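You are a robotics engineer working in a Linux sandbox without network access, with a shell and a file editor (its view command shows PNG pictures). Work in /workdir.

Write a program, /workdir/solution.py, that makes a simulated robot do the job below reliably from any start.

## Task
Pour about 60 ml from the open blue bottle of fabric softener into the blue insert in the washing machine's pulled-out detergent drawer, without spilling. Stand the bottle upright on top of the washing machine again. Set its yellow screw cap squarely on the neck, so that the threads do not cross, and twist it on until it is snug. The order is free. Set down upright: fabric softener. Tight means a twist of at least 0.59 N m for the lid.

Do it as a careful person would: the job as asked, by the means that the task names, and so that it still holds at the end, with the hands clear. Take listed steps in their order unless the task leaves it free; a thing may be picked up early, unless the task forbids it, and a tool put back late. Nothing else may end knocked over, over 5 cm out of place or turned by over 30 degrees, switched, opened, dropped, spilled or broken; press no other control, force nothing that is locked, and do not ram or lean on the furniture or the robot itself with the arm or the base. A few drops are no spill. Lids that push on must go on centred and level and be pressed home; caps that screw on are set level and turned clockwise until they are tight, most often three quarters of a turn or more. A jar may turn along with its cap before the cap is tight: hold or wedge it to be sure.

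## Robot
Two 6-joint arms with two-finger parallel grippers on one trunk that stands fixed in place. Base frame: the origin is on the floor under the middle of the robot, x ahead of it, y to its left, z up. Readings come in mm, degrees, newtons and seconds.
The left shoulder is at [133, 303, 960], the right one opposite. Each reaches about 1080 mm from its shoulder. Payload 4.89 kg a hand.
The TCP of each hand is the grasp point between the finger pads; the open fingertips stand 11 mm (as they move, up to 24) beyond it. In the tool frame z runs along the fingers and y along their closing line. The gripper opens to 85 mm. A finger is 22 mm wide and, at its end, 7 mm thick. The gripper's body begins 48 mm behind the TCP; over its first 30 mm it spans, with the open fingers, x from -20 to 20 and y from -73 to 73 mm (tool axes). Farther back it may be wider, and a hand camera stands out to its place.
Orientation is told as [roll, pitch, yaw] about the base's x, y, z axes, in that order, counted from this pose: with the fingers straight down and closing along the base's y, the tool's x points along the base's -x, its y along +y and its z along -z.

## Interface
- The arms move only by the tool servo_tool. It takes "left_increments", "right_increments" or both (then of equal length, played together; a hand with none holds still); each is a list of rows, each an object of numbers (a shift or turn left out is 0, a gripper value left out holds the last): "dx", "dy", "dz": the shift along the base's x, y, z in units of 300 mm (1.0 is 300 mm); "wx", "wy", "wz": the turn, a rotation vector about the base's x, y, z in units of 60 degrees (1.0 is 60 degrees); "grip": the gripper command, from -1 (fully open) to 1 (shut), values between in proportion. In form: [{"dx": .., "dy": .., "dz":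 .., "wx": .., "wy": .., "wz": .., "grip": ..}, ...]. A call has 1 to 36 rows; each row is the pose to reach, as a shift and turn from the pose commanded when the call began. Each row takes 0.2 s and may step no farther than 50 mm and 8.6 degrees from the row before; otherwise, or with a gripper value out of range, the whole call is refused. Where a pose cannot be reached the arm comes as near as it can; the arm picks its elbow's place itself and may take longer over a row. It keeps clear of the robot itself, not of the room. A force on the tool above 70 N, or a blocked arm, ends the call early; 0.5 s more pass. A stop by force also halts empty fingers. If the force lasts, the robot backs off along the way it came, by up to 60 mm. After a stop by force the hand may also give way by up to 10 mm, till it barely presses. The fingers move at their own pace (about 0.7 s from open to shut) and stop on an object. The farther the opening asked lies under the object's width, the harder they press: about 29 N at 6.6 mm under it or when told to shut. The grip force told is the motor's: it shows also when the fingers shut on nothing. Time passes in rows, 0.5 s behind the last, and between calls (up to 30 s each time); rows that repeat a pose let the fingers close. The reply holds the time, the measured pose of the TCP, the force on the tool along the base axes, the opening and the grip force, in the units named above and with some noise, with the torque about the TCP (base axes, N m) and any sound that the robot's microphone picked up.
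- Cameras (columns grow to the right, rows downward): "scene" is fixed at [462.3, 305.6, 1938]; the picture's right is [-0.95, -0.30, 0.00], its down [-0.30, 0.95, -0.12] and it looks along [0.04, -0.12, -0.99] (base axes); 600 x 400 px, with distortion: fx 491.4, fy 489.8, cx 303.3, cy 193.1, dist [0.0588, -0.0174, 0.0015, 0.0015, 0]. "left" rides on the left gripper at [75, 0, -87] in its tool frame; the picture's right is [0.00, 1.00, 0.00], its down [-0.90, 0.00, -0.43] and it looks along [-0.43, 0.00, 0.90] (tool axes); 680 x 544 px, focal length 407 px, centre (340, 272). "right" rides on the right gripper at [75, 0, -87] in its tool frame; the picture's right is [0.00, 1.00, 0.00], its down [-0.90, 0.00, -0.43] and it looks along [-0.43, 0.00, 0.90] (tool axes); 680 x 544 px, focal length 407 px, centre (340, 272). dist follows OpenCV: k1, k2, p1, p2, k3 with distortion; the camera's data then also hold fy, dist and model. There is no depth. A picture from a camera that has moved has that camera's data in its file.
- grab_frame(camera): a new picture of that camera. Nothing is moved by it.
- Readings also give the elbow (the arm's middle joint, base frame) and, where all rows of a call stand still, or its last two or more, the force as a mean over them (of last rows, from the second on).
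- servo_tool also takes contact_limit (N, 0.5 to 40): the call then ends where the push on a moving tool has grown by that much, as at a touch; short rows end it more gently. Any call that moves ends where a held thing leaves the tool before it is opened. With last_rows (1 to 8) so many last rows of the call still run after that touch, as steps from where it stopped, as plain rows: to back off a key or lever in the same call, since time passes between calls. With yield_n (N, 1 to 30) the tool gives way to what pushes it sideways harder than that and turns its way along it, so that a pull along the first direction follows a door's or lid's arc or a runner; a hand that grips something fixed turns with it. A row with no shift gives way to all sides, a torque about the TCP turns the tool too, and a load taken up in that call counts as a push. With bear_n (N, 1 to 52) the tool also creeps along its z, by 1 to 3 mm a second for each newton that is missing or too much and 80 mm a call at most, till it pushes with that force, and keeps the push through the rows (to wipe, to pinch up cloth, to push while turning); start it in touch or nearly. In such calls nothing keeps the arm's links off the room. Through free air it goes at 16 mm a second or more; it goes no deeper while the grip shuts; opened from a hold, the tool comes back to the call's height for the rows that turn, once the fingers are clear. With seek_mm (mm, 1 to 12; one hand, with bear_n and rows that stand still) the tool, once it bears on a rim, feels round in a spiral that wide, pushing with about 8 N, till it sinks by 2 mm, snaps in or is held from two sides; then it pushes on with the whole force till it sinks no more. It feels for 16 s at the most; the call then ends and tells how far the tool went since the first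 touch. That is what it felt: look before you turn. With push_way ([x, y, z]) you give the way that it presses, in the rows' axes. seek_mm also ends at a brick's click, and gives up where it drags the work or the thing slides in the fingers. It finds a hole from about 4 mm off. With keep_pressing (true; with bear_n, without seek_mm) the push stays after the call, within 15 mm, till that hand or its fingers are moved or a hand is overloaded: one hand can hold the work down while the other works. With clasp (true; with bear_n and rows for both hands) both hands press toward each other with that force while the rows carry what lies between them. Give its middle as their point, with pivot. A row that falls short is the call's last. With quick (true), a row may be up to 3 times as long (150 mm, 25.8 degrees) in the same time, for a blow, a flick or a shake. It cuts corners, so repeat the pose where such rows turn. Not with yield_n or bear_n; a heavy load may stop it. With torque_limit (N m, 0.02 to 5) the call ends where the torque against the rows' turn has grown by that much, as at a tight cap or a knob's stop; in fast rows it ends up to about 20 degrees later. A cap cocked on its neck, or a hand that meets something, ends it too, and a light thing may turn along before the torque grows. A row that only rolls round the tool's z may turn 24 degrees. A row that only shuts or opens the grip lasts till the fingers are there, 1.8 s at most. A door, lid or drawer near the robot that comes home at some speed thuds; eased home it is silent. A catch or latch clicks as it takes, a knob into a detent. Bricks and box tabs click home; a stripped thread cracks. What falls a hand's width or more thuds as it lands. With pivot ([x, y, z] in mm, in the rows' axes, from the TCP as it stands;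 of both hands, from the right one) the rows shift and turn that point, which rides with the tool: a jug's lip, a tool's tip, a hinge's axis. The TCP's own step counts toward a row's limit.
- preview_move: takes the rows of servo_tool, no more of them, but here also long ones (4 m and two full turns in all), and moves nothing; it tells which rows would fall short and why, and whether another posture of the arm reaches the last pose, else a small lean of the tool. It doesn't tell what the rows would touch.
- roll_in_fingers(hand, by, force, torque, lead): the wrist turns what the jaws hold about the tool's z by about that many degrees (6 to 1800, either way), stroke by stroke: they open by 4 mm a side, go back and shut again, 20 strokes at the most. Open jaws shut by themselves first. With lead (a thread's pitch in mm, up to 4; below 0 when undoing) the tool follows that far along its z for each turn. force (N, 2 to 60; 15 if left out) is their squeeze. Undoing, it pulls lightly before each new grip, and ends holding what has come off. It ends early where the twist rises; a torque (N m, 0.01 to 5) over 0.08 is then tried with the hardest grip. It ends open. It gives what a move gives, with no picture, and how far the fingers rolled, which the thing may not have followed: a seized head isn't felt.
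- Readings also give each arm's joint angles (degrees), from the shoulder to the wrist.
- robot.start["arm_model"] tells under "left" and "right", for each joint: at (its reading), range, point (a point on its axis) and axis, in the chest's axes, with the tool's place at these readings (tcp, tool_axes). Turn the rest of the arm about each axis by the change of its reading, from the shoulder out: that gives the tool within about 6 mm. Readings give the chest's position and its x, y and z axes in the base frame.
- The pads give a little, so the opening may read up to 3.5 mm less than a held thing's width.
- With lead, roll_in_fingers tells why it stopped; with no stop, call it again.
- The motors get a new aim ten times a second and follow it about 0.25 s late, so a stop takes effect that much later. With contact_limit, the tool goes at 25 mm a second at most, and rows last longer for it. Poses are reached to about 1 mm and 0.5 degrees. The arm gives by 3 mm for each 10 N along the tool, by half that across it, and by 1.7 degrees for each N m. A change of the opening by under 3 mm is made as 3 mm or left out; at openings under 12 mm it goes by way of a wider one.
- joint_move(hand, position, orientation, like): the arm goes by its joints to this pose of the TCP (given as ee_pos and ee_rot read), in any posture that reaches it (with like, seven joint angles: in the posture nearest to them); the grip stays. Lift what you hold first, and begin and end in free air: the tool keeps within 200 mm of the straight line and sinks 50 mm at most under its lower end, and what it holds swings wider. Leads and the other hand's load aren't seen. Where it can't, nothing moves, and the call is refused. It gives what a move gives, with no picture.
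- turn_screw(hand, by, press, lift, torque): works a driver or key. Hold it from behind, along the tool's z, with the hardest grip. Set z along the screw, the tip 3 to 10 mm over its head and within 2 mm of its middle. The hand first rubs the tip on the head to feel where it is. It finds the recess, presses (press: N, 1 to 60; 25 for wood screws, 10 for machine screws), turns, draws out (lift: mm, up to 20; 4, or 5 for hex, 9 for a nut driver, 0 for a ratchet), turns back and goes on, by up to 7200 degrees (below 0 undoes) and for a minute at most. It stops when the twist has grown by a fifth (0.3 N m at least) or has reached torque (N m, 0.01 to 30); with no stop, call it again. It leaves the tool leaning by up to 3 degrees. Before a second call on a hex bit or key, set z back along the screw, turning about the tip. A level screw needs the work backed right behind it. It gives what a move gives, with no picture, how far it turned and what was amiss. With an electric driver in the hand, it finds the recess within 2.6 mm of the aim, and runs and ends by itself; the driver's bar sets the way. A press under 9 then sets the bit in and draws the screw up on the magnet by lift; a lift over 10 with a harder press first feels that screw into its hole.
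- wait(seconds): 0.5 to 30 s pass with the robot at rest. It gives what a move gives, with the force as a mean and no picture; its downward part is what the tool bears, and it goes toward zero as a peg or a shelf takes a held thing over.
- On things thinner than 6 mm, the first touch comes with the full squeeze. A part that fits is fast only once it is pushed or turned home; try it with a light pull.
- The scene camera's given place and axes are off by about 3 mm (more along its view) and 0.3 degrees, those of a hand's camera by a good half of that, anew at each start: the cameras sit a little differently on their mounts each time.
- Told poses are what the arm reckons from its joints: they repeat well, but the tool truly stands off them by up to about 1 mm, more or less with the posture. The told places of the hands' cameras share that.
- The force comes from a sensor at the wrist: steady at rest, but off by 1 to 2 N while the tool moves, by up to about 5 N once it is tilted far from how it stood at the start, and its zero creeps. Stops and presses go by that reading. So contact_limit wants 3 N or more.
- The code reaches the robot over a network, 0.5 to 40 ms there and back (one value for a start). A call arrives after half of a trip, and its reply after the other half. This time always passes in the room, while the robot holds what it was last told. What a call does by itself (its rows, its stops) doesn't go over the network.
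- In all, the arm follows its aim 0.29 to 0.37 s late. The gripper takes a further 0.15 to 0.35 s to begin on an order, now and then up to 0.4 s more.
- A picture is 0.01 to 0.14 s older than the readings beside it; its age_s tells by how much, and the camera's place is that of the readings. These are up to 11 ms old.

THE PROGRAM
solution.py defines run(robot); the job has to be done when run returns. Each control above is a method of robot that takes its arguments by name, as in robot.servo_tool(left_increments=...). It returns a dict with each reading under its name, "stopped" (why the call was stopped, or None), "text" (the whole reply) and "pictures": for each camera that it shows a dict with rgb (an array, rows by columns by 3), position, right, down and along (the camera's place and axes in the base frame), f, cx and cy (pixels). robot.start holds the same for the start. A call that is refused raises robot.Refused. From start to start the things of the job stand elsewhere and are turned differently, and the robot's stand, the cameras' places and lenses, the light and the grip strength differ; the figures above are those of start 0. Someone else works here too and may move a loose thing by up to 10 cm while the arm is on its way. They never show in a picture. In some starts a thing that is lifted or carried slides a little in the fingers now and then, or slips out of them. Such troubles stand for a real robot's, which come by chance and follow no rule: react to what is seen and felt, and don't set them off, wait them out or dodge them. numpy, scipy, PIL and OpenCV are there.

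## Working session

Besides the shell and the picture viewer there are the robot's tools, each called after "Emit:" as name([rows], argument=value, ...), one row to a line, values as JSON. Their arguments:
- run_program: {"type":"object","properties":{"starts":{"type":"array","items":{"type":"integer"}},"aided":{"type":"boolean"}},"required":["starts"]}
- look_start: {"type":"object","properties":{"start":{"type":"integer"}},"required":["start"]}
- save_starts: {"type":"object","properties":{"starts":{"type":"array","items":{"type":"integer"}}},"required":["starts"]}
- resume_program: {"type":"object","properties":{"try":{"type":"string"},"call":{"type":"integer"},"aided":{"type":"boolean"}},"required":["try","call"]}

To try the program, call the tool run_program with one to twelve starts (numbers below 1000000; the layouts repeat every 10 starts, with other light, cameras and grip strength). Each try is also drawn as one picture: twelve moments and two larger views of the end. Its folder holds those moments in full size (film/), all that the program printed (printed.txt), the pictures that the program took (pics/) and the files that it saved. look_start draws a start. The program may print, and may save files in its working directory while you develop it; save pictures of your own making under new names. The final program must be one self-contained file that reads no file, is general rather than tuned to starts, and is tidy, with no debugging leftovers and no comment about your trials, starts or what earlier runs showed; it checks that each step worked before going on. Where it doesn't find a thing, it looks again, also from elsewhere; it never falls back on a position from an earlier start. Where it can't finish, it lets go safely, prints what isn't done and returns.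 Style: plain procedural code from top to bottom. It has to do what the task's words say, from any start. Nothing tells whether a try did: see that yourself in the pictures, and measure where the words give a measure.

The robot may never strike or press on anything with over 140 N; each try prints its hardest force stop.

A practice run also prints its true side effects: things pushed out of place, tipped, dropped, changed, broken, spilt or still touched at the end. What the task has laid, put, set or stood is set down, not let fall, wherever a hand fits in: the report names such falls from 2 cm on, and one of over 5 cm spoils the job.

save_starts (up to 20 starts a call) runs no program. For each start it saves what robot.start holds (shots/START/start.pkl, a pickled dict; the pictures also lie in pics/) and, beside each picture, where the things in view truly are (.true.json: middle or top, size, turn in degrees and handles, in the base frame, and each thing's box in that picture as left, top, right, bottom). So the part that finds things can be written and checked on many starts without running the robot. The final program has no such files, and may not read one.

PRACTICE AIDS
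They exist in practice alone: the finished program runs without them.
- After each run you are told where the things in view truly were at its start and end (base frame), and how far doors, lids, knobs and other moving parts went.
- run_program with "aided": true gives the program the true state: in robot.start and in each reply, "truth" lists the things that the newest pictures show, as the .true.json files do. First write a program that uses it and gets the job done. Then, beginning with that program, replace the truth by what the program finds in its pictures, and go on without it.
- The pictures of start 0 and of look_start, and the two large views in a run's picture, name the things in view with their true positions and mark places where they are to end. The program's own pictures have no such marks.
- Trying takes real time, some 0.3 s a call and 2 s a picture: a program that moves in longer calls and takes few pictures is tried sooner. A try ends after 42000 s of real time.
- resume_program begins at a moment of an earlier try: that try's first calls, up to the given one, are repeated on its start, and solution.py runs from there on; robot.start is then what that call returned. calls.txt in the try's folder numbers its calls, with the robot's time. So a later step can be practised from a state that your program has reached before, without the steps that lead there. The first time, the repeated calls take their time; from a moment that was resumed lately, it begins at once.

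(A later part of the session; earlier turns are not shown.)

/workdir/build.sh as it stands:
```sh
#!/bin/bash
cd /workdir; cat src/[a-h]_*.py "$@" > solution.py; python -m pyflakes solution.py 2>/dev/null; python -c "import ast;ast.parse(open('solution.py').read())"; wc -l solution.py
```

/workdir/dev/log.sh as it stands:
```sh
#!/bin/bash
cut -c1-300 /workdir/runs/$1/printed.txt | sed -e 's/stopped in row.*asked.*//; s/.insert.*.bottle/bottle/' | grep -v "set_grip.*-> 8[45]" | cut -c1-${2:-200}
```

Emit:
run_program(starts=[70,71,72,73,74])

```text
start 70: the program ran to its end; ended at 285 s after 156 calls; force stops 0; side effects: none; picture: runs/039_start70/film.png
truly, at the start (base frame, mm): fabric softener middle [456.0, 386.0, 981.0], turned -44.0 degrees; detergent insert middle [467.0, 19.0, 766.0], turned -173.0 degrees; washing machine top top [640.0, 310.0, 850.0], turned -90.0 degrees
truly, at the end (base frame, mm): fabric softener middle [606.0, 279.0, 981.0], turned 25.0 degrees; detergent insert middle [467.0, 19.0, 766.0], turned -173.0 degrees; lid middle [606.0, 279.0, 1099.0], turned 6.0 degrees; washing machine programme dial middle [633.0, 68.0, 779.0], turned to 0.0 degrees (shut 0.0, open 300.0); gall soap bottle cap middle [727.0, 410.0, 1019.0], turned -90.0 degrees; gall soap bottle middle [727.0, 410.0, 938.0], turned -90.0 degrees; washing machine detergent drawer middle [454.0, -33.0, 763.0], slid to 170.0 (shut 0.0, open 170.0)
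truly, parts that move: washing machine detergent drawer slides from 0 (shut) to 170 (open) mm: 170 at the start, 170 to 170 on the way, 170 at the end; washing machine programme dial turns from 0 (shut) to 300 (open) degrees: 0 at the start, 0 to 0 on the way, 0 at the end; washing machine start key slides from 0 (shut) to 2 (open) mm: -0 at the start, -0 to -0 on the way, -0 at the end; washing machine power key slides from 0 (shut) to 2 (open) mm: -0 at the start, -0 to -0 on the way, -0 at the end; washing machine door turns from 0 (shut) to 125 (open) degrees: 0 at the start, 0 to 0 on the way, 0 at the end; tumble dryer programme dial turns from 0 (shut) to 210 (open) degrees: 0 at the start, 0 to 0 on the way, 0 at the end
Done: about 59 ml poured, and the bottle stands closed on the machine.

start 71: the program ran to its end; ended at 347 s after 211 calls; force stops 0; side effects: none; picture: runs/039_start71/film.png
truly, at the start (base frame, mm): fabric softener middle [568.0, 220.0, 981.0], turned -100.0 degrees; detergent insert middle [454.0, -8.0, 766.0], turned 0.0 degrees; washing machine top top [640.0, 310.0, 850.0], turned -90.0 degrees
truly, at the end (base frame, mm): fabric softener middle [550.0, 297.0, 981.0], turned -131.0 degrees; detergent insert middle [454.0, -8.0, 766.0], turned 0.0 degrees; washing machine top top [640.0, 310.0, 850.0], turned -90.0 degrees; lid middle [550.0, 297.0, 1099.0], turned -14.0 degrees; gall soap bottle cap middle [672.0, 410.0, 1019.0], turned -90.0 degrees; washing machine programme dial middle [633.0, 68.0, 779.0], turned to 0.0 degrees (shut 0.0, open 300.0); gall soap bottle middle [672.0, 410.0, 938.0], turned -90.0 degrees; washing machine detergent drawer middle [454.0, -33.0, 763.0],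 slid to 170.0 (shut 0.0, open 170.0)
truly, parts that move: washing machine detergent drawer slides from 0 (shut) to 170 (open) mm: 170 at the start, 170 to 170 on the way, 170 at the end; washing machine programme dial turns from 0 (shut) to 300 (open) degrees: 0 at the start, 0 to 0 on the way, 0 at the end; washing machine start key slides from 0 (shut) to 2 (open) mm: -0 at the start, -0 to -0 on the way, -0 at the end; washing machine power key slides from 0 (shut) to 2 (open) mm: -0 at the start, -0 to -0 on the way, -0 at the end; washing machine door turns from 0 (shut) to 125 (open) degrees: 0 at the start, 0 to 0 on the way, 0 at the end; tumble dryer programme dial turns from 0 (shut) to 210 (open) degrees: 0 at the start, 0 to 0 on the way, 0 at the end
Done: about 86 ml poured, and the bottle stands closed on the machine.

start 72: the program ran to its end; ended at 638 s after 377 calls; force stops 0; side effects: none; picture: runs/039_start72/film.png
truly, at the start (base frame, mm): fabric softener middle [497.0, 192.0, 981.0], turned -97.0 degrees; detergent insert middle [455.0, 15.0, 766.0], turned 40.0 degrees; washing machine top top [640.0, 310.0, 850.0], turned -90.0 degrees
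truly, at the end (base frame, mm): fabric softener middle [636.0, 201.0, 981.0], turned -136.0 degrees; detergent insert middle [455.0, 15.0, 766.0], turned 40.0 degrees; washing machine top top [640.0, 310.0, 850.0], turned -90.0 degrees; lid middle [464.0, 188.0, 868.0], turned -90.0 degrees; washing machine programme dial middle [633.0, 68.0, 779.0], turned to 0.0 degrees (shut 0.0, open 300.0); washing machine detergent drawer middle [454.0, -33.0, 763.0], slid to 170.0 (shut 0.0, open 170.0); gall soap bottle middle [790.0, 309.0, 938.0], turned -90.0 degrees; gall soap bottle cap middle [790.0, 309.0, 1019.0], turned -90.0 degrees; washing machine start key middle [828.0, 77.0, 775.0], slid to -0.0 (shut 0.0, open 2.0); washing machine power key middle [883.0, 77.0, 775.0], slid to -0.0 (shut 0.0, open 2.0)
truly, parts that move: washing machine detergent drawer slides from 0 (shut) to 170 (open) mm: 170 at the start, 170 to 170 on the way, 170 at the end; washing machine programme dial turns from 0 (shut) to 300 (open) degrees: 0 at the start, 0 to 0 on the way, 0 at the end; washing machine start key slides from 0 (shut) to 2 (open) mm: -0 at the start, -0 to -0 on the way, -0 at the end; washing machine power key slides from 0 (shut) to 2 (open) mm: -0 at the start, -0 to -0 on the way, -0 at the end; washing machine door turns from 0 (shut) to 125 (open) degrees: 0 at the start, 0 to 0 on the way, 0 at the end; tumble dryer programme dial turns from 0 (shut) to 210 (open) degrees: 0 at the start, 0 to 0 on the way, 0 at the end
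A step failed: cannot stand the cap upright within reach.
A step failed: stopped in row 2 (left hand): the force on the tool changed by as much as was asked (hand on the other arm); the commanded pose now lies on the row's line, as far along as the tool got.
A step failed: cannot stand the cap upright within reach.
A step failed: stopped in row 2 (left hand): the force on the tool changed by as much as was asked (hand on the other arm); the commanded pose now lies on the row's line, as far along as the tool got.
A step failed: stopped in row 2 (left hand): the force on the tool changed by as much as was asked (hand on the other arm); the commanded pose now lies on the row's line, as far along as the tool got.
A step failed: stopped in row 2 (left hand): the force on the tool changed by as much as was asked (hand on the other arm); the commanded pose now lies on the row's line, as far along as the tool got.
A step failed: stopped in row 2 (left hand): the force on the tool changed by as much as was asked (hand on the other arm); the commanded pose now lies on the row's line, as far along as the tool got.
A step failed: stopped in row 2 (left hand): the force on the tool changed by as much as was asked (hand on the other arm); the commanded pose now lies on the row's line, as far along as the tool got.
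Not done: the cap is not screwed on tight.

start 73: the program ran to its end; ended at 322 s after 169 calls; force stops 0; side effects: none; picture: runs/039_start73/film.png
truly, at the start (base frame, mm): fabric softener middle [701.0, 348.0, 981.0], turned -5.0 degrees; detergent insert middle [526.0, -4.0, 766.0], turned 90.0 degrees; washing machine top top [690.0, 310.0, 850.0], turned -90.0 degrees
truly, at the end (base frame, mm): fabric softener middle [604.0, 266.0, 981.0], turned 40.0 degrees; detergent insert middle [526.0, -4.0, 766.0], turned 90.0 degrees; washing machine top top [690.0, 310.0, 850.0], turned -90.0 degrees; lid middle [604.0, 266.0, 1098.0], turned -156.0 degrees; washing machine programme dial middle [683.0, 68.0, 779.0], turned to 0.0 degrees (shut 0.0, open 300.0); washing machine detergent drawer middle [504.0, -33.0, 763.0], slid to 170.0 (shut 0.0, open 170.0); gall soap bottle cap middle [905.0, 410.0, 1019.0], turned -90.0 degrees
truly, parts that move: washing machine programme dial turns from 0 (shut) to 300 (open) degrees: 0 at the start, 0 to 0 on the way, 0 at the end; washing machine detergent drawer slides from 0 (shut) to 170 (open) mm: 170 at the start, 170 to 170 on the way, 170 at the end; washing machine start key slides from 0 (shut) to 2 (open) mm: -0 at the start, -0 to -0 on the way, -0 at the end; washing machine power key slides from 0 (shut) to 2 (open) mm: -0 at the start, -0 to -0 on the way, -0 at the end; washing machine door turns from 0 (shut) to 125 (open) degrees: 0 at the start, 0 to 0 on the way, 0 at the end; tumble dryer programme dial turns from 0 (shut) to 210 (open) degrees: 0 at the start, 0 to 0 on the way, 0 at the end
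Done: about 55 ml poured, and the bottle stands closed on the machine.

start 74: the program ran to its end; ended at 291 s after 153 calls; force stops 0; side effects: none; picture: runs/039_start74/film.png
truly, at the start (base frame, mm): fabric softener middle [527.0, 337.0, 981.0], turned 127.0 degrees; detergent insert middle [504.0, -8.0, 766.0], turned 0.0 degrees; washing machine top top [690.0, 310.0, 850.0], turned -90.0 degrees
truly, at the end (base frame, mm): fabric softener middle [614.0, 271.0, 981.0], turned 39.0 degrees; detergent insert middle [504.0, -8.0, 766.0], turned 0.0 degrees; washing machine top top [690.0, 310.0, 850.0], turned -90.0 degrees; lid middle [614.0, 271.0, 1098.0], turned -4.0 degrees; washing machine programme dial middle [683.0, 68.0, 779.0], turned to 0.0 degrees (shut 0.0, open 300.0); gall soap bottle cap middle [722.0, 410.0, 1019.0], turned -90.0 degrees; washing machine detergent drawer middle [504.0, -33.0, 763.0], slid to 170.0 (shut 0.0, open 170.0); gall soap bottle middle [722.0, 410.0, 938.0], turned -90.0 degrees
truly, parts that move: washing machine programme dial turns from 0 (shut) to 300 (open) degrees: 0 at the start, 0 to 0 on the way, 0 at the end; washing machine detergent drawer slides from 0 (shut) to 170 (open) mm: 170 at the start, 170 to 170 on the way, 170 at the end; washing machine start key slides from 0 (shut) to 2 (open) mm: -0 at the start, -0 to -0 on the way, -0 at the end; washing machine power key slides from 0 (shut) to 2 (open) mm: -0 at the start, -0 to -0 on the way, -0 at the end; washing machine door turns from 0 (shut) to 125 (open) degrees: 0 at the start, 0 to 0 on the way, 0 at the end; tumble dryer programme dial turns from 0 (shut) to 210 (open) degrees: 0 at the start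, 0 to 0 on the way, 0 at the end
Done: about 68 ml poured, and the bottle stands closed on the machine.
```

View /workdir/runs/039_start72/film.png

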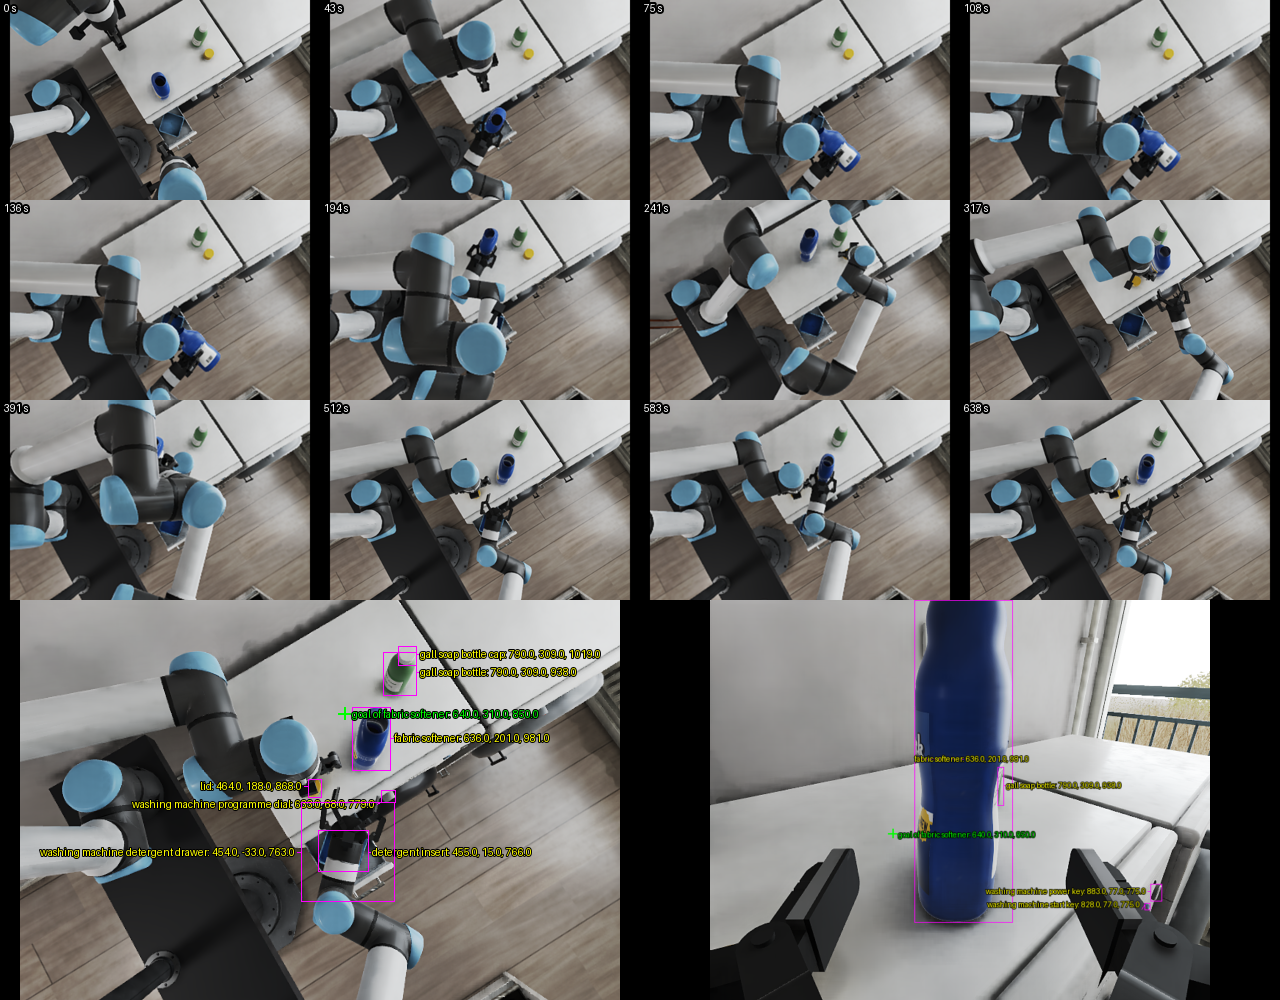

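View /workdir/runs/039_start71/film.png

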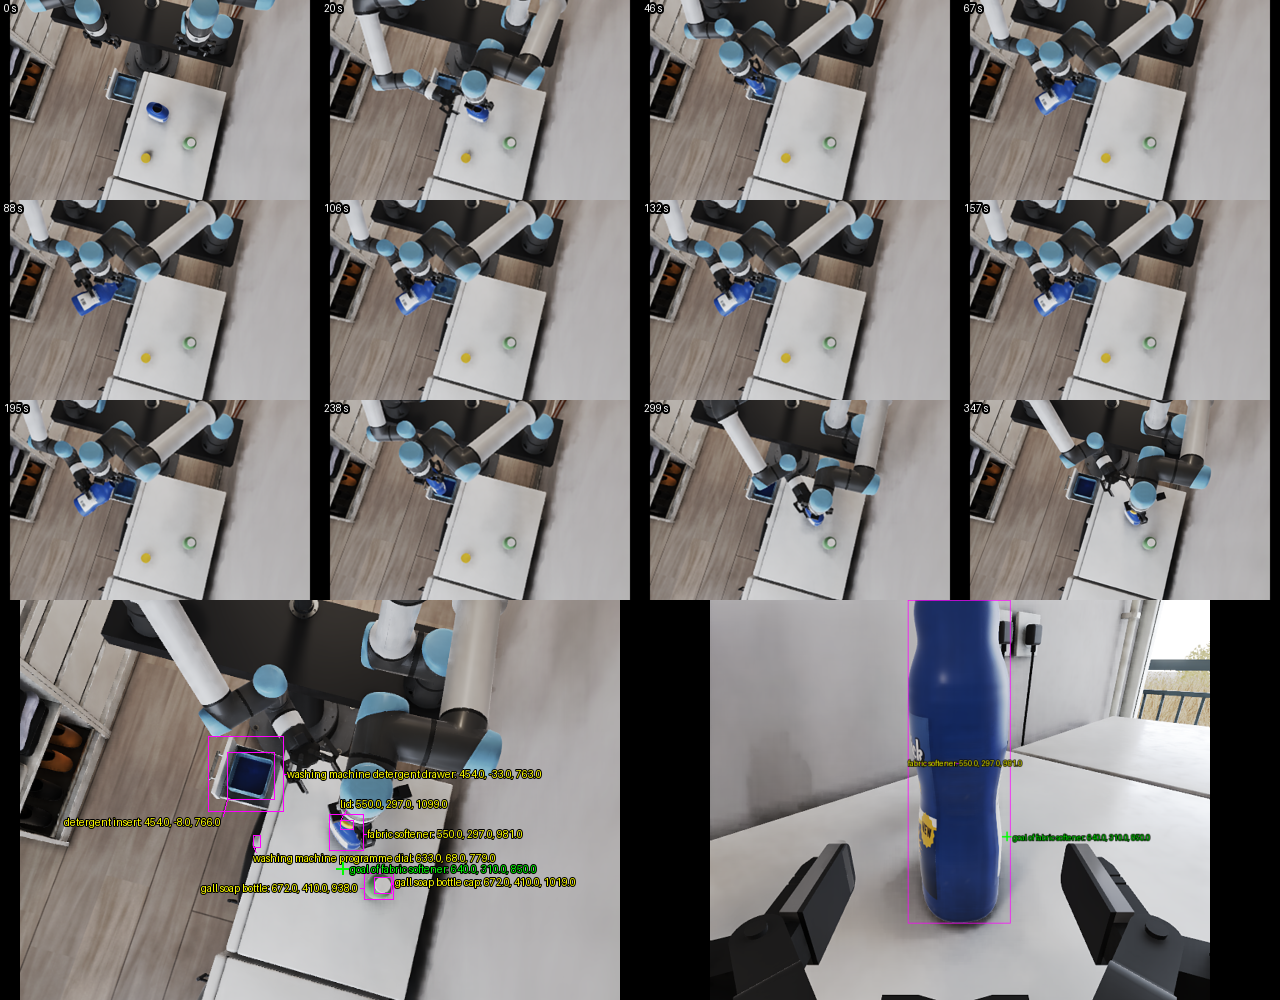

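```bash
cd /workdir; ls runs/039_start71 runs/039_start71/pics | head -120; head -c 1500 runs/039_start71/calls.txt; cat dev/resume.py
```

```text
runs/039_start71:
calls.txt
film
film.png
pics
printed.txt
solution.py

runs/039_start71/pics:
000_left.json
000_left.png
000_right.json
000_right.png
000_scene.json
000_scene.png
003_left.json
003_left.png
008_left.json
008_left.png
011_left.json
011_left.png
035_left.json
035_left.png
036_left.json
036_left.png
038_left.json
038_left.png
061_left.json
061_left.png
062_left.json
062_left.png
073_left.json
073_left.png
092_left.json
092_left.png
093_left.json
093_left.png
102_left.json
102_left.png
120_left.json
120_left.png
121_left.json
121_left.png
130_left.json
130_left.png
147_left.json
147_left.png
148_left.json
148_left.png
155_left.json
155_left.png
172_left.json
172_left.png
173_left.json
173_left.png
178_left.json
178_left.png
216_left.json
216_left.png
218_left.json
218_left.png
223_left.json
223_left.png
225_left.json
225_left.png
229_left.json
229_left.png
232_left.json
232_left.png
248_left.json
248_left.png
1 8.3 s servo_tool
2 8.3 s grab_frame
3 12.8 s servo_tool
4 14.8 s joint_move
5 18.3 s servo_tool
6 18.3 s grab_frame
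7 20.2 s servo_tool
8 20.2 s grab_frame
9 22.4 s servo_tool
10 24.5 s servo_tool
11 25.9 s servo_tool
12 26.8 s servo_tool
13 28.3 s servo_tool
14 30.1 s servo_tool
15 32.2 s servo_tool
16 34.4 s servo_tool
17 36.7 s servo_tool
18 39.0 s servo_tool
19 40.8 s servo_tool
20 42.1 s servo_tool
21 43.0 s servo_tool
22 45.6 s servo_tool
23 47.1 s servo_tool
24 48.5 s servo_tool
25 49.9 s servo_tool
26 55.9 s servo_tool
27 56.0 s grab_frame
28 56.0 s grab_frame
29 56.9 s servo_tool
30 56.9 s grab_frame
31 58.4 s servo_tool
32 59.8 s servo_tool
33 61.2 s servo_tool
34 62.6 s servo_tool
35 64.0 s servo_tool
36 65.4 s servo_tool
37 66.9 s servo_tool
38 68.3 s servo_tool
39 69.7 s servo_tool
40 71.1 s servo_tool
41 72.5 s servo_tool
42 74.0 s servo_tool
43 75.4 s servo_tool
44 76.8 s servo_tool
45 78.2 s servo_tool
46 79.6 s servo_tool
47 81.0 s servo_tool
48 82.5 s servo_tool
49 82.5 s grab_frame
50 82.6 s grab_frame
51 83.4 s servo_tool
52 86.8 s servo_tool
53 87.7 s servo_tool
54 88.5 s servo_tool
55 89.3 s servo_tool
56 90.1 s servo_tool
57 91.3 s servo_tool
58 93.3 s servo_tool
59 93.4 s grab_frame
60 94.8 s servo_tool
61 96.2 s servo_tool
62 97.7 s servo_tool
63 99.1 s servo_tool
64 100.5 s servo_tool
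65 101.9 s servo_tool
66 103.3 s servo_tool
67 104.8 s servo_tool
68 106.2 s servo_tool
69 107.6 s servo_tool
70 109.0 s servo_tool
71 110.4 s servo_tool
72 111.8 s s

import pickle
_survey = survey
def survey(w):
    if w.machine is None:
        st = pickle.load(open('/workdir/shots/%d/start.pkl' % START, 'rb'))
        robot, reply = w.robot, w.reply
        w.robot, w.reply = SimpleNamespace(start=st), st
        _survey(w); w.pour = choose_pour(w); w.robot, w.reply = robot, reply
        w.poured, w.hold = 60., SIDE_GRIP
        tool = tool_of(w, w.pour.holder)
        w.things['bottle'] = standing(*place(tool, [[0, 0, -SIDE_GRIP[0, 3]]])[0, :2], yaw_of(tool[:, 2:]))
        raise Trouble('resumed')
    _survey(w)
```

```bash
cd /workdir; ./build.sh dev/trace.py
```

```text
1558 solution.py
```

Emit:
run_program(starts=[71,72])

```text
start 71: the program ran to its end; ended at 316 s after 186 calls; force stops 0; side effects: none; picture: runs/040_start71/film.png
truly, at the start (base frame, mm): fabric softener middle [568.0, 220.0, 981.0], turned -100.0 degrees; detergent insert middle [454.0, -8.0, 766.0], turned 0.0 degrees; washing machine top top [640.0, 310.0, 850.0], turned -90.0 degrees
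truly, at the end (base frame, mm): fabric softener middle [551.0, 304.0, 981.0], turned -130.0 degrees; detergent insert middle [454.0, -8.0, 766.0], turned 0.0 degrees; washing machine top top [640.0, 310.0, 850.0], turned -90.0 degrees; lid middle [551.0, 304.0, 1099.0], turned -31.0 degrees; gall soap bottle cap middle [672.0, 410.0, 1019.0], turned -90.0 degrees; washing machine programme dial middle [633.0, 68.0, 779.0], turned to 0.0 degrees (shut 0.0, open 300.0); gall soap bottle middle [672.0, 410.0, 938.0], turned -90.0 degrees; washing machine detergent drawer middle [454.0, -33.0, 763.0], slid to 170.0 (shut 0.0, open 170.0)
truly, parts that move: washing machine detergent drawer slides from 0 (shut) to 170 (open) mm: 170 at the start, 170 to 170 on the way, 170 at the end; washing machine programme dial turns from 0 (shut) to 300 (open) degrees: 0 at the start, 0 to 0 on the way, 0 at the end; washing machine start key slides from 0 (shut) to 2 (open) mm: -0 at the start, -0 to -0 on the way, -0 at the end; washing machine power key slides from 0 (shut) to 2 (open) mm: -0 at the start, -0 to -0 on the way, -0 at the end; washing machine door turns from 0 (shut) to 125 (open) degrees: 0 at the start, 0 to 0 on the way, 0 at the end; tumble dryer programme dial turns from 0 (shut) to 210 (open) degrees: 0 at the start, 0 to 0 on the way, 0 at the end
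]
 170.7 aim_at_insert  -> None <[452.3  -9.1 741. ] yaw 91> share 1.00
 170.7 check_hold  -> None share 0.72 lever 150.5 used 150.5 lip error [ 9.7 -0.  12.6]
 176.1 pour_once  -> 16.000 asked 92.80 poured 61.6 real 29126
 178.3 check_hold  -> None share 0.53 lever 150.5 used 150.5 lip error [ 9.7 -0.  12.6]
 198.2 weigh  -> 402.992 tilt 68.4 tare -76 gap 61.6
       DIAG force -248.5 sd 10, torque sd 4.8 [403. 398. 408. 403. 398. 407. 398. 402. 394. 402. 413. 409. 403. 404.]
 198.2 pour_into_insert  -> None 
 226.3 carry_bottle  -> True 
 228.2   servo right {'contact_limit': 4} p [545.8, 290.0, 966.4] F [4.8, -1.5, -2.1] gap 61.6 | stopped in row 7 (right hand): the force on the tool changed by as much as was asked; the commanded pose now l
 229.5   servo right {'contact_limit': 4} p [545.7, 290.0, 966.2] F [4.5, -1.2, -2.4] gap 61.6 | stopped in row 3 (right hand): the force on the tool changed by as much as was asked; the commanded pose now l
 230.7   servo right {'contact_limit': 4} p [545.8, 290.1, 966.1] F [4.4, -1.2, -1.6] gap 61.6 | stopped in row 3 (right hand): the force on the tool changed by as much as was asked; the commanded pose now l
 231.9 set_grip ['right'] -> 85.200 
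 231.9 stand_bottle  -> None 
 235.1 set_grip ['right'] -> 60.800 42.4
 238.7 has_stayed ['left', 'cap'] -> True <[799.7 219.2 868. ] yaw 0> share 0.66 
 240.5 has_stayed ['left', 'cap'] -> True <[799.4 219.7 868. ] yaw 0> share 0.66 
 245.7 set_grip ['left'] -> 49.600 41.0
 247.9 cap_in_hand  -> <[801.9 220.4 990.6] yaw 0> share 1.00 
 247.9 take_cap  -> <[801.9 220.4 990.6] yaw 0> 
 251.6 cap_in_hand  -> <[ 590.2  300.9 1165.4] yaw 0> share 0.97 
 259.2   servo left {'bear_n': 8} p [558.1, 297.8, 1140.3] F [-0.31, 0.43, 6.16] gap 49.6 | 
 259.2 cap_in_hand  -> <[ 560.   298.8 1127.7] yaw -0> share 0.97 
 269.4   servo left {'bear_n': 8, 'seek_mm': 4} p [560.1, 296.5, 1112.2] F [-0.23, 0.63, 6.05] gap 49.6 | the left tool went since the first touch: [2.1, -1.3, -28.1] / stopped in row 18 (left hand): it sank and bears again, or is held from two sides; the commanded pose is now t
 269.4 cap_in_hand  -> <[ 561.5  297.5 1099.5] yaw -1> share 1.00 
 269.4 seat_cap  -> True mouth [ 560.3  298.5 1087. ]
 301.7 set_grip ['left'] -> 50.000 42.3
 309.0 tighten_cap  -> True ([0.03, -0.32, 0.73], [-0.2, 0.16, -0.06], [561.3, 297.9, 1111.2])
 310.5 set_grip ['left'] -> 85.200 
 314.1 set_grip ['right'] -> 85.200 
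Done: about 62 ml poured, and the bottle stands closed on the machine.

start 72: the program ran to its end; ended at 640 s after 383 calls; force stops 0; side effects: none; picture: runs/040_start72/film.png
truly, at the start (base frame, mm): fabric softener middle [497.0, 192.0, 981.0], turned -97.0 degrees; detergent insert middle [455.0, 15.0, 766.0], turned 40.0 degrees; washing machine top top [640.0, 310.0, 850.0], turned -90.0 degrees
truly, at the end (base frame, mm): fabric softener middle [637.0, 200.0, 981.0], turned -135.0 degrees; detergent insert middle [455.0, 15.0, 766.0], turned 40.0 degrees; washing machine top top [640.0, 310.0, 850.0], turned -90.0 degrees; lid middle [463.0, 188.0, 868.0], turned -91.0 degrees; washing machine programme dial middle [633.0, 68.0, 779.0], turned to 0.0 degrees (shut 0.0, open 300.0); washing machine detergent drawer middle [454.0, -33.0, 763.0], slid to 170.0 (shut 0.0, open 170.0); gall soap bottle middle [790.0, 309.0, 938.0], turned -90.0 degrees; gall soap bottle cap middle [790.0, 309.0, 1019.0], turned -90.0 degrees; washing machine start key middle [828.0, 77.0, 775.0], slid to -0.0 (shut 0.0, open 2.0); washing machine power key middle [883.0, 77.0, 775.0], slid to -0.0 (shut 0.0, open 2.0)
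truly, parts that move: washing machine detergent drawer slides from 0 (shut) to 170 (open) mm: 170 at the start, 170 to 170 on the way, 170 at the end; washing machine programme dial turns from 0 (shut) to 300 (open) degrees: 0 at the start, 0 to 0 on the way, 0 at the end; washing machine start key slides from 0 (shut) to 2 (open) mm: -0 at the start, -0 to -0 on the way, -0 at the end; washing machine power key slides from 0 (shut) to 2 (open) mm: -0 at the start, -0 to -0 on the way, -0 at the end; washing machine door turns from 0 (shut) to 125 (open) degrees: 0 at the start, 0 to 0 on the way, 0 at the end; tumble dryer programme dial turns from 0 (shut) to 210 (open) degrees: 0 at the start, 0 to 0 on the way, 0 at the end
188.0, 931.5] F [-0.4, 0.5, -0.5] gap 85.3 | stopped in row 2 (left hand): the force on the tool changed by as much as was asked (hand on the other arm); t
 592.2 take_cap FAILED Trouble("stopped in row 2 (left hand): the force on the tool changed by as much as was asked (hand on the other arm); the commanded pose now lies on the row's line, as far along as the tool got")
A step failed: stopped in row 2 (left hand): the force on the tool changed by as much as was asked (hand on the other arm); the commanded pose now lies on the row's line, as far along as the tool got.
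 593.1 set_grip ['left'] -> 85.300 
 596.8 set_grip ['right'] -> 85.300 
 599.0 survey  -> None {'insert': '<[457.1  12.8 741. ] yaw 44>', 'bottle': '<[634.5 198.1 850. ] yaw 45>', 'cap': '<[462.4 188.5 868. ] yaw 0>', 'soap': '<[790.2 308.6 850. ] yaw -12>'}
 603.8 has_stayed ['left', 'cap'] -> True <[462.8 188.3 868. ] yaw 0> share 0.69 
 606.5 has_stayed ['left', 'bottle'] -> True <[634.  199.5 850. ] yaw 46> share 0.84 
 607.4 has_stayed ['left', 'bottle'] -> True <[634.  199.5 850. ] yaw 46> share 0.84 
 609.3 has_stayed ['left', 'bottle'] -> True <[634.  199.4 850. ] yaw 46> share 0.84 
 613.5 set_grip ['right'] -> 61.200 29.7
 613.5 take_bottle  -> None 
 616.2 carry_bottle  -> True 
 620.6   servo right {'contact_limit': 4} p [628.3, 191.3, 959.9] F [2.2, 0.6, -2.2] gap 61.2 | stopped in row 20 (right hand): the force on the tool changed by as much as was asked; the commanded pose now 
 621.9 set_grip ['right'] -> 84.700 
 621.9 stand_bottle  -> None 
 625.2 set_grip ['right'] -> 61.500 29.8
 629.7 has_stayed ['left', 'cap'] -> True <[462.6 188.9 868. ] yaw 0> share 0.72 
 631.4 has_stayed ['left', 'cap'] -> True <[462.9 188.9 868. ] yaw 0> share 0.75 
 632.9   servo left {'contact_limit': 12} p [464.6, 188.9, 932.0] F [-0.7, -0.1, -1.1] gap 85.3 | stopped in row 2 (left hand): the force on the tool changed by as much as was asked (hand on the other arm); t
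 632.9 take_cap FAILED Trouble("stopped in row 2 (left hand): the force on the tool changed by as much as was asked (hand on the other arm); the commanded pose now lies on the row's line, as far along as the tool got")
A step failed: stopped in row 2 (left hand): the force on the tool changed by as much as was asked (hand on the other arm); the commanded pose now lies on the row's line, as far along as the tool got.
 633.7 set_grip ['left'] -> 85.300 
 637.4 set_grip ['right'] -> 85.300 
Not done: the cap is not screwed on tight.
```

```bash
cd /workdir; dev/log.sh 040_start71 190 | head -90
```

```text
   0.0 survey  -> None {bottle': '<[564.  214.9 850. ] yaw 80>', 'cap': '<[791.9 213.6 868. ] yaw 0>', 'soap': '<[669.6 407.1 850. ] yaw 4>'}
   0.0 choose_pour  -> right yaw 45 side 1 wrist -1 aim [454.3  -8.5] lip 868 
   8.6 has_stayed ['left', 'bottle'] -> True <[566.8 219.1 850. ] yaw 80> share 0.81 
  18.6 has_stayed ['left', 'bottle'] -> True <[566.7 219.2 850. ] yaw 80> share 0.81 
  20.5 has_stayed ['left', 'bottle'] -> True <[566.8 219.1 850. ] yaw 80> share 0.81 
  24.9 set_grip ['right'] -> 60.800 42.6
  24.9 take_bottle  -> None 
  44.0 carry_bottle  -> True 
  50.9 weigh  -> 465.832 tilt 0.2 tare -76 gap 62.4
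  57.0 aim_at_insert  -> None <[451.9  -9.  741. ] yaw 90> share 0.97
  57.0 check_hold  -> None share 0.75 lever 139.4 used 148.0 lip error [-12.9  -0.   -8.8]
  58.0 check_hold  -> None share 0.59 lever 139.4 used 148.0 lip error [-12.9  -0.   -8.8]
  83.6 weigh  -> 465.361 tilt 68.4 tare -76 gap 62.4
       DIAG force -328.9 sd 14, torque sd 4.8 [467. 461. 466. 456. 460. 466. 461. 465. 465. 466. 471. 475. 470. 471. 461. 470. 460. 466.]
  83.6 aim_at_insert  -> None <[451.7  -9.1 741. ] yaw 91> share 0.75
  83.6 check_hold  -> None share 0.59 lever 139.4 used 148.0 lip error [-12.9  -0.   -8.8]
  88.8   still tilt 90.40 F -345.9 W 451.0
  89.7   still tilt 90.40 F -336.7 W 446.3
  90.5   still tilt 90.40 F -327.6 W 451.5
  91.3   still tilt 90.40 F -326.5 W 446.1
  91.3 follow_stream  -> 1.276 tilt 90.40 poured 24.3
  92.5 pour_once  -> 1.276 asked 90.20 poured 29.7 real 28326
  94.5 check_hold  -> None share 0.81 lever 147.2 used 148.0 lip error [-2.3 -0.  -6.4]
 114.5 weigh  -> 441.657 tilt 68.3 tare -76 gap 62.4
       DIAG force -279.7 sd 15, torque sd 5.1 [448. 443. 433. 449. 448. 439. 438. 444. 439. 438. 434. 444. 439. 449.]
 114.5 aim_at_insert  -> None <[451.8  -9.2 741. ] yaw 91> share 0.78
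 114.5 check_hold  -> None share 0.53 lever 147.2 used 148.0 lip error [-2.3 -0.  -6.4]
 119.8   still tilt 91.60 F -335.7 W 416.0
 119.8 follow_stream  -> 25.690 tilt 91.60 poured 49.4
 121.0 pour_once  -> 25.690 asked 91.50 poured 63.4 real 28640
 123.1 check_hold  -> None share 0.50 lever 147.2 used 148.0 lip error [-2.3 -0.  -6.4]
 143.0 weigh  -> 411.668 tilt 68.4 tare -76 gap 62.4
       DIAG force -252.4 sd 13, torque sd 4.8 [407. 413. 419. 418. 418. 408. 408. 408. 403. 413. 408. 412. 412. 418.]
 143.0 aim_at_insert  -> None <[452.2  -9.  741. ] yaw 91> share 1.00
 143.0 check_hold  -> None share 0.50 lever 147.2 used 148.0 lip error [-2.3 -0.  -6.4]
 148.2 pour_once  -> 16.000 asked 91.50 poured 64.3 real 28897
 150.2 check_hold  -> None share 0.47 lever 147.2 used 148.0 lip error [-2.3 -0.  -6.4]
 170.7 weigh  -> 414.326 tilt 68.2 tare -76 gap 61.6
       DIAG force -244.3 sd 19, torque sd 4.9 [419. 414. 414. 418. 400. 418. 413. 414. 414. 414. 408. 415. 419. 419.]
 170.7 aim_at_insert  -> None <[452.3  -9.1 741. ] yaw 91> share 1.00
 170.7 check_hold  -> None share 0.72 lever 150.5 used 150.5 lip error [ 9.7 -0.  12.6]
 176.1 pour_once  -> 16.000 asked 92.80 poured 61.6 real 29126
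 178.3 check_hold  -> None share 0.53 lever 150.5 used 150.5 lip error [ 9.7 -0.  12.6]
 198.2 weigh  -> 402.992 tilt 68.4 tare -76 gap 61.6
       DIAG force -248.5 sd 10, torque sd 4.8 [403. 398. 408. 403. 398. 407. 398. 402. 394. 402. 413. 409. 403. 404.]
 198.2 pour_into_insert  -> None 
 226.3 carry_bottle  -> True 
 228.2   servo right {'contact_limit': 4} p [545.8, 290.0, 966.4] F [4.8, -1.5, -2.1] gap 61.6 | 
 229.5   servo right {'contact_limit': 4} p [545.7, 290.0, 966.2] F [4.5, -1.2, -2.4] gap 61.6 | 
 230.7   servo right {'contact_limit': 4} p [545.8, 290.1, 966.1] F [4.4, -1.2, -1.6] gap 61.6 | 
 231.9 stand_bottle  -> None 
 235.1 set_grip ['right'] -> 60.800 42.4
 238.7 has_stayed ['left', 'cap'] -> True <[799.7 219.2 868. ] yaw 0> share 0.66 
 240.5 has_stayed ['left', 'cap'] -> True <[799.4 219.7 868. ] yaw 0> share 0.66 
 245.7 set_grip ['left'] -> 49.600 41.0
 247.9 cap_in_hand  -> <[801.9 220.4 990.6] yaw 0> share 1.00 
 247.9 take_cap  -> <[801.9 220.4 990.6] yaw 0> 
 251.6 cap_in_hand  -> <[ 590.2  300.9 1165.4] yaw 0> share 0.97 
 259.2   servo left {'bear_n': 8} p [558.1, 297.8, 1140.3] F [-0.31, 0.43, 6.16] gap 49.6 | 
 259.2 cap_in_hand  -> <[ 560.   298.8 1127.7] yaw -0> share 0.97 
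 269.4   servo left {'bear_n': 8, 'seek_mm': 4} p [560.1, 296.5, 1112.2] F [-0.23, 0.63, 6.05] gap 49.6 | the left tool went since the first touch: [2.1, -1.3, -28.1] / stopped in row 18 (le
 269.4 cap_in_hand  -> <[ 561.5  297.5 1099.5] yaw -1> share 1.00 
 269.4 seat_cap  -> True mouth [ 560.3  298.5 1087. ]
 301.7 set_grip ['left'] -> 50.000 42.3
 309.0 tighten_cap  -> True ([0.03, -0.32, 0.73], [-0.2, 0.16, -0.06], [561.3, 297.9, 1111.2])
Done: about 62 ml poured, and the bottle stands closed on the machine.
```

```bash
cd /workdir; dev/log.sh 040_start72 220 | grep -v "still tilt" | head -130
```

```text
   0.0 survey  -> None {bottle': '<[494.8 193.9 850. ] yaw 82>', 'cap': '<[802.2 222.7 868. ] yaw 0>', 'soap': '<[790.2 307.7 850. ] yaw 7>'}
   0.0 choose_pour  -> right yaw 15 side 1 wrist -1 aim [454.8  14.8] lip 868 
  13.9 has_stayed ['left', 'bottle'] -> True <[495.  191.8 850. ] yaw 81> share 0.84 
  22.9 has_stayed ['left', 'bottle'] -> True <[494.9 191.8 850. ] yaw 81> share 0.84 
  24.8 has_stayed ['left', 'bottle'] -> True <[494.9 191.7 850. ] yaw 81> share 0.84 
  29.0 set_grip ['right'] -> 61.200 29.3
  29.0 take_bottle  -> None 
  47.8 carry_bottle  -> True 
  58.8 weigh  -> 500.211 tilt 0.2 tare 8 gap 61.2
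  64.8 aim_at_insert  -> None <[457.1  12.8 741. ] yaw 44> share 0.72
  64.8 check_hold  -> None share 0.75 lever 151.3 used 151.3 lip error [0.7 0.  3.1]
  65.7 check_hold  -> None share 0.72 lever 151.3 used 151.3 lip error [0.1 0.  3.2]
  91.7 weigh  -> 493.327 tilt 67.4 tare 8 gap 61.2
       DIAG force -382.8 sd 16, torque sd 4.7 [493. 493. 493. 504. 498. 486. 492. 483. 489. 493. 495. 498. 499. 493. 490. 493. 493. 498.]
  91.7 aim_at_insert  -> None <[457.1  12.8 741. ] yaw 44> share 0.72
  91.7 check_hold  -> None share 0.69 lever 151.4 used 151.3 lip error [0.1 0.  3.1]
  99.4 follow_stream  -> 0.000 tilt 89.42 poured 21.2
 100.7 pour_once  -> 0.000 asked 89.34 poured 26.2 real 28333
 102.7 check_hold  -> None share 0.69 lever 151.5 used 151.3 lip error [-0.4  0.   3. ]
 123.0 weigh  -> 466.103 tilt 67.3 tare 8 gap 61.2
       DIAG force -360.5 sd 18, torque sd 4.5 [464. 469. 465. 468. 476. 465. 460. 468. 474. 466. 463. 462. 463. 462.]
 123.0 aim_at_insert  -> None <[457.1  12.8 741. ] yaw 44> share 0.72
 123.0 check_hold  -> None share 0.72 lever 151.1 used 151.3 lip error [-0.6  0.   2.7]
 129.5 pour_once  -> 16.000 asked 90.64 poured 60.0 real 28649
 131.6 check_hold  -> None share 0.69 lever 151.5 used 151.3 lip error [-0.5  0.   2.8]
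 151.8 weigh  -> 433.274 tilt 67.4 tare 8 gap 61.2
       DIAG force -355.8 sd 16, torque sd 4.3 [440. 439. 433. 436. 430. 430. 437. 434. 434. 434. 427. 427. 437. 427.]
 151.8 pour_into_insert  -> None 
 185.8 carry_bottle  -> True 
 189.8   servo right {'contact_limit': 4} p [623.6, 337.3, 960.4] F [2.2, -1.2, -2.2] gap 61.2 | 
 191.2 stand_bottle  -> None 
 194.6 set_grip ['right'] -> 61.200 29.0
 207.2 has_stayed ['left', 'cap'] -> True <[800.4 219.4 868. ] yaw 0> share 0.84 
 207.2 move_over_top ['cap'] -> False 
 207.2 take_cap FAILED Trouble('cannot stand the cap upright within reach')
A step failed: cannot stand the cap upright within reach.
 213.6 survey  -> None {bottle': '<[634.2 342.5 850. ] yaw 30>', 'cap': '<[800.  219.3 868. ] yaw 0>', 'soap': '<[790.2 308.5 850. ] yaw 5>'}
 217.3 has_stayed ['left', 'cap'] -> True <[800.5 219.6 868. ] yaw 0> share 0.78 
 234.8 has_stayed ['right', 'cap'] -> True <[800.4 222.6 868. ] yaw 0> share 0.78 
 240.4 set_grip ['right'] -> 49.300 29.0
 248.1   servo right {'contact_limit': 4} p [583.2, 185.7, 877.9] F [0.8, 0.4, 0.8] gap 49.3 | 
 251.8 move_over_top ['cap'] -> True 
 260.8 has_stayed ['left', 'cap'] -> True <[583.1 186.9 868. ] yaw 0> share 0.69 
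 263.8 has_stayed ['left', 'bottle'] -> True <[631.5 341.2 850. ] yaw 33> share 0.88 
 276.0 has_stayed ['left', 'bottle'] -> True <[631.4 341.1 850. ] yaw 34> share 0.91 
 277.9 has_stayed ['left', 'bottle'] -> True <[631.3 341.1 850. ] yaw 34> share 0.88 
 282.3 set_grip ['right'] -> 61.200 29.3
 282.3 take_bottle  -> None 
 297.1 carry_bottle  -> True 
 301.5   servo right {'contact_limit': 4} p [712.0, 189.4, 959.7] F [-0.5, 1.6, -3.3] gap 61.2 | 
 302.9 stand_bottle  -> None 
 305.6 set_grip ['right'] -> 61.200 29.1
 308.3 has_stayed ['left', 'cap'] -> True <[583.3 186.7 868. ] yaw 0> share 0.62 
 310.0 has_stayed ['left', 'cap'] -> True <[582.6 186.5 868. ] yaw 0> share 0.69 
 311.5   servo left {'contact_limit': 12} p [584.4, 186.6, 929.8] F [-0.2, 0.7, 0.3] gap 85.3 | 
 311.5 take_cap FAILED Trouble("
A step failed: 
 318.2 survey  -> None {bottle': '<[717.6 202.3 850. ] yaw 77>', 'cap': '<[584.  186.4 868. ] yaw 0>', 'soap': '<[790.2 308.5 850. ] yaw 5>'}
 321.5 has_stayed ['left', 'cap'] -> True <[583.3 186.8 868. ] yaw 0> share 0.66 
 324.2 has_stayed ['left', 'bottle'] -> True <[712.9 200.1 850. ] yaw 74> share 0.88 
 325.1 has_stayed ['left', 'bottle'] -> True <[712.8 200.1 850. ] yaw 74> share 0.88 
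 327.0 has_stayed ['left', 'bottle'] -> True <[712.9 200.1 850. ] yaw 74> share 0.88 
 331.2 set_grip ['right'] -> 61.200 29.4
 331.2 take_bottle  -> None 
 333.9 carry_bottle  -> True 
 338.3   servo right {'contact_limit': 4} p [712.5, 189.8, 959.8] F [-0.1, 2.0, -3.3] gap 61.2 | 
 339.6 stand_bottle  -> None 
 342.5 set_grip ['right'] -> 61.500 29.9
 345.1 has_stayed ['left', 'cap'] -> True <[583.4 186.7 868. ] yaw 0> share 0.66 
 346.9 has_stayed ['left', 'cap'] -> True <[582.6 186.5 868. ] yaw 0> share 0.69 
 348.3   servo left {'contact_limit': 12} p [585.1, 185.8, 929.8] F [-0.7, 0.4, -0.2] gap 85.3 | 
 348.3 take_cap FAILED Trouble("
A step failed: 
 354.9 survey  -> None {bottle': '<[715.8 203.  850. ] yaw 78>', 'cap': '<[584.  186.7 868. ] yaw 0>', 'soap': '<[790.2 308.5 850. ] yaw 5>'}
 358.0 has_stayed ['left', 'cap'] -> True <[583.4 186.7 868. ] yaw 0> share 0.66 
 360.8 has_stayed ['left', 'bottle'] -> True <[714.1 200.2 850. ] yaw 76> share 0.88 
 361.7 has_stayed ['left', 'bottle'] -> True <[714.  200.2 850. ] yaw 76> share 0.88 
 363.6 has_stayed ['left', 'bottle'] -> True <[714.  200.1 850. ] yaw 76> share 0.88 
 368.1 set_grip ['right'] -> 61.500 29.8
 368.1 take_bottle  -> None 
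 385.5 carry_bottle  -> True 
 390.0   servo right {'contact_limit': 4} p [546.4, 338.3, 960.5] F [2.8, -1.0, -2.1] gap 61.5 | 
 391.5 stand_bottle  -> None 
 394.4 set_grip ['right'] -> 61.200 29.2
 400.9 has_stayed ['left', 'cap'] -> True <[584.5 186.8 868. ] yaw 0> share 0.88 
 400.9 move_over_top ['cap'] -> False 
 400.9 take_cap FAILED Trouble('cannot stand the cap upright within reach')
A step failed: cannot stand the cap upright within reach.
 408.5 survey  -> None {bottle': '<[554.4 341.9 850. ] yaw 30>', 'cap': '<[584.5 186.8 868. ] yaw 0>', 'soap': '<[790.2 308.6 850. ] yaw -12>'}
 411.5 has_stayed ['left', 'cap'] -> True <[584.5 186.  868. ] yaw 0> share 0.81 
 429.0 has_stayed ['right', 'cap'] -> True <[584.8 188.8 868. ] yaw 0> share 0.69 
 434.1 set_grip ['right'] -> 49.600 29.5
 440.8   servo right {'contact_limit': 4} p [464.6, 189.1, 877.9] F [0.6, 0.4, 0.1] gap 49.6 | 
 444.5 move_over_top ['cap'] -> True 
 452.7 has_stayed ['left', 'cap'] -> True <[462.4 188.4 868. ] yaw 0> share 0.69 
 455.7 has_stayed ['left', 'bottle'] -> True <[555.4 341.9 850. ] yaw 30> share 0.84 
 467.4 has_stayed ['left', 'bottle'] -> True <[555.3 341.8 850. ] yaw 30> share 0.81 
 469.3 has_stayed ['left', 'bottle'] -> True <[555.3 341.7 850. ] yaw 30> share 0.78 
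 473.7 set_grip ['right'] -> 61.500 29.3
 473.7 take_bottle  -> None 
 485.9 carry_bottle  -> True 
 490.4   servo right {'contact_limit': 4} p [627.9, 192.4, 960.6] F [1.8, 0.0, -2.4] gap 61.5 | 
 491.6 stand_bottle  -> None 
 494.5 set_grip ['right'] -> 61.500 28.6
 499.6 has_stayed ['left', 'cap'] -> True <[462.8 188.7 868. ] yaw 0> share 0.69 
 501.3 has_stayed ['left', 'cap'] -> True <[463.2 189.1 868. ] yaw 0> share 0.72 
 502.8   servo left {'contact_limit': 12} p [464.3, 188.5, 931.7] F [-0.4, 0.1, -1.3] gap 85.3 | 
 502.8 take_cap FAILED Trouble("
A step failed: 
 509.5 survey  -> None {bottle': '<[634.  198.6 850. ] yaw 45>', 'cap': '<[462.4 188.4 868. ] yaw 0>', 'soap': '<[790.2 308.6 850. ] yaw -12>'}
 517.5 has_stayed ['left', 'cap'] -> True <[463.  188.2 868. ] yaw 0> share 0.69 
 521.4 has_stayed ['left', 'bottle'] -> True <[634.7 201.2 850. ] yaw 45> share 0.84 
 522.3 has_stayed ['left', 'bottle'] -> True <[634.6 201.2 850. ] yaw 45> share 0.84 
 524.2 has_stayed ['left', 'bottle'] -> True <[634.6 201.1 850. ] yaw 45> share 0.84 
 528.6 set_grip ['right'] -> 61.500 29.4
 528.6 take_bottle  -> None 
 531.1 carry_bottle  -> True 
 535.6   servo right {'contact_limit': 4} p [628.6, 192.1, 960.5] F [2.3, 0.2, -3.1] gap 61.5 | 
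 536.8 stand_bottle  -> None 
 539.8 set_grip ['right'] -> 61.500 29.3
 544.2 has_stayed ['left', 'cap'] -> True <[462.6 188.9 868. ] yaw 0> share 0.72 
 546.0 has_stayed ['left', 'cap'] -> True <[463.2 189.  868. ] yaw 0> share 0.75 
 547.4   servo left {'contact_limit': 12} p [464.1, 188.8, 932.2] F [-0.3, 0.2, -0.2] gap 85.3 | 
 547.4 take_cap FAILED Trouble("
A step failed: 
 554.1 survey  -> None {bottle': '<[633.8 201.  850. ] yaw 46>', 'cap': '<[462.3 188.2 868. ] yaw 0>', 'soap': '<[790.2 308.6 850. ] yaw -12>'}
 562.1 has_stayed ['left', 'cap'] -> True <[462.8 188.1 868. ] yaw 0> share 0.66 
 566.0 has_stayed ['left', 'bottle'] -> True <[635.5 200.3 850. ] yaw 45> share 0.84 
 567.0 has_stayed ['left', 'bottle'] -> True <[635.3 200.3 850. ] yaw 45> share 0.84 
 568.9 has_stayed ['left', 'bottle'] -> True <[635.2 200.2 850. ] yaw 45> share 0.84 
```

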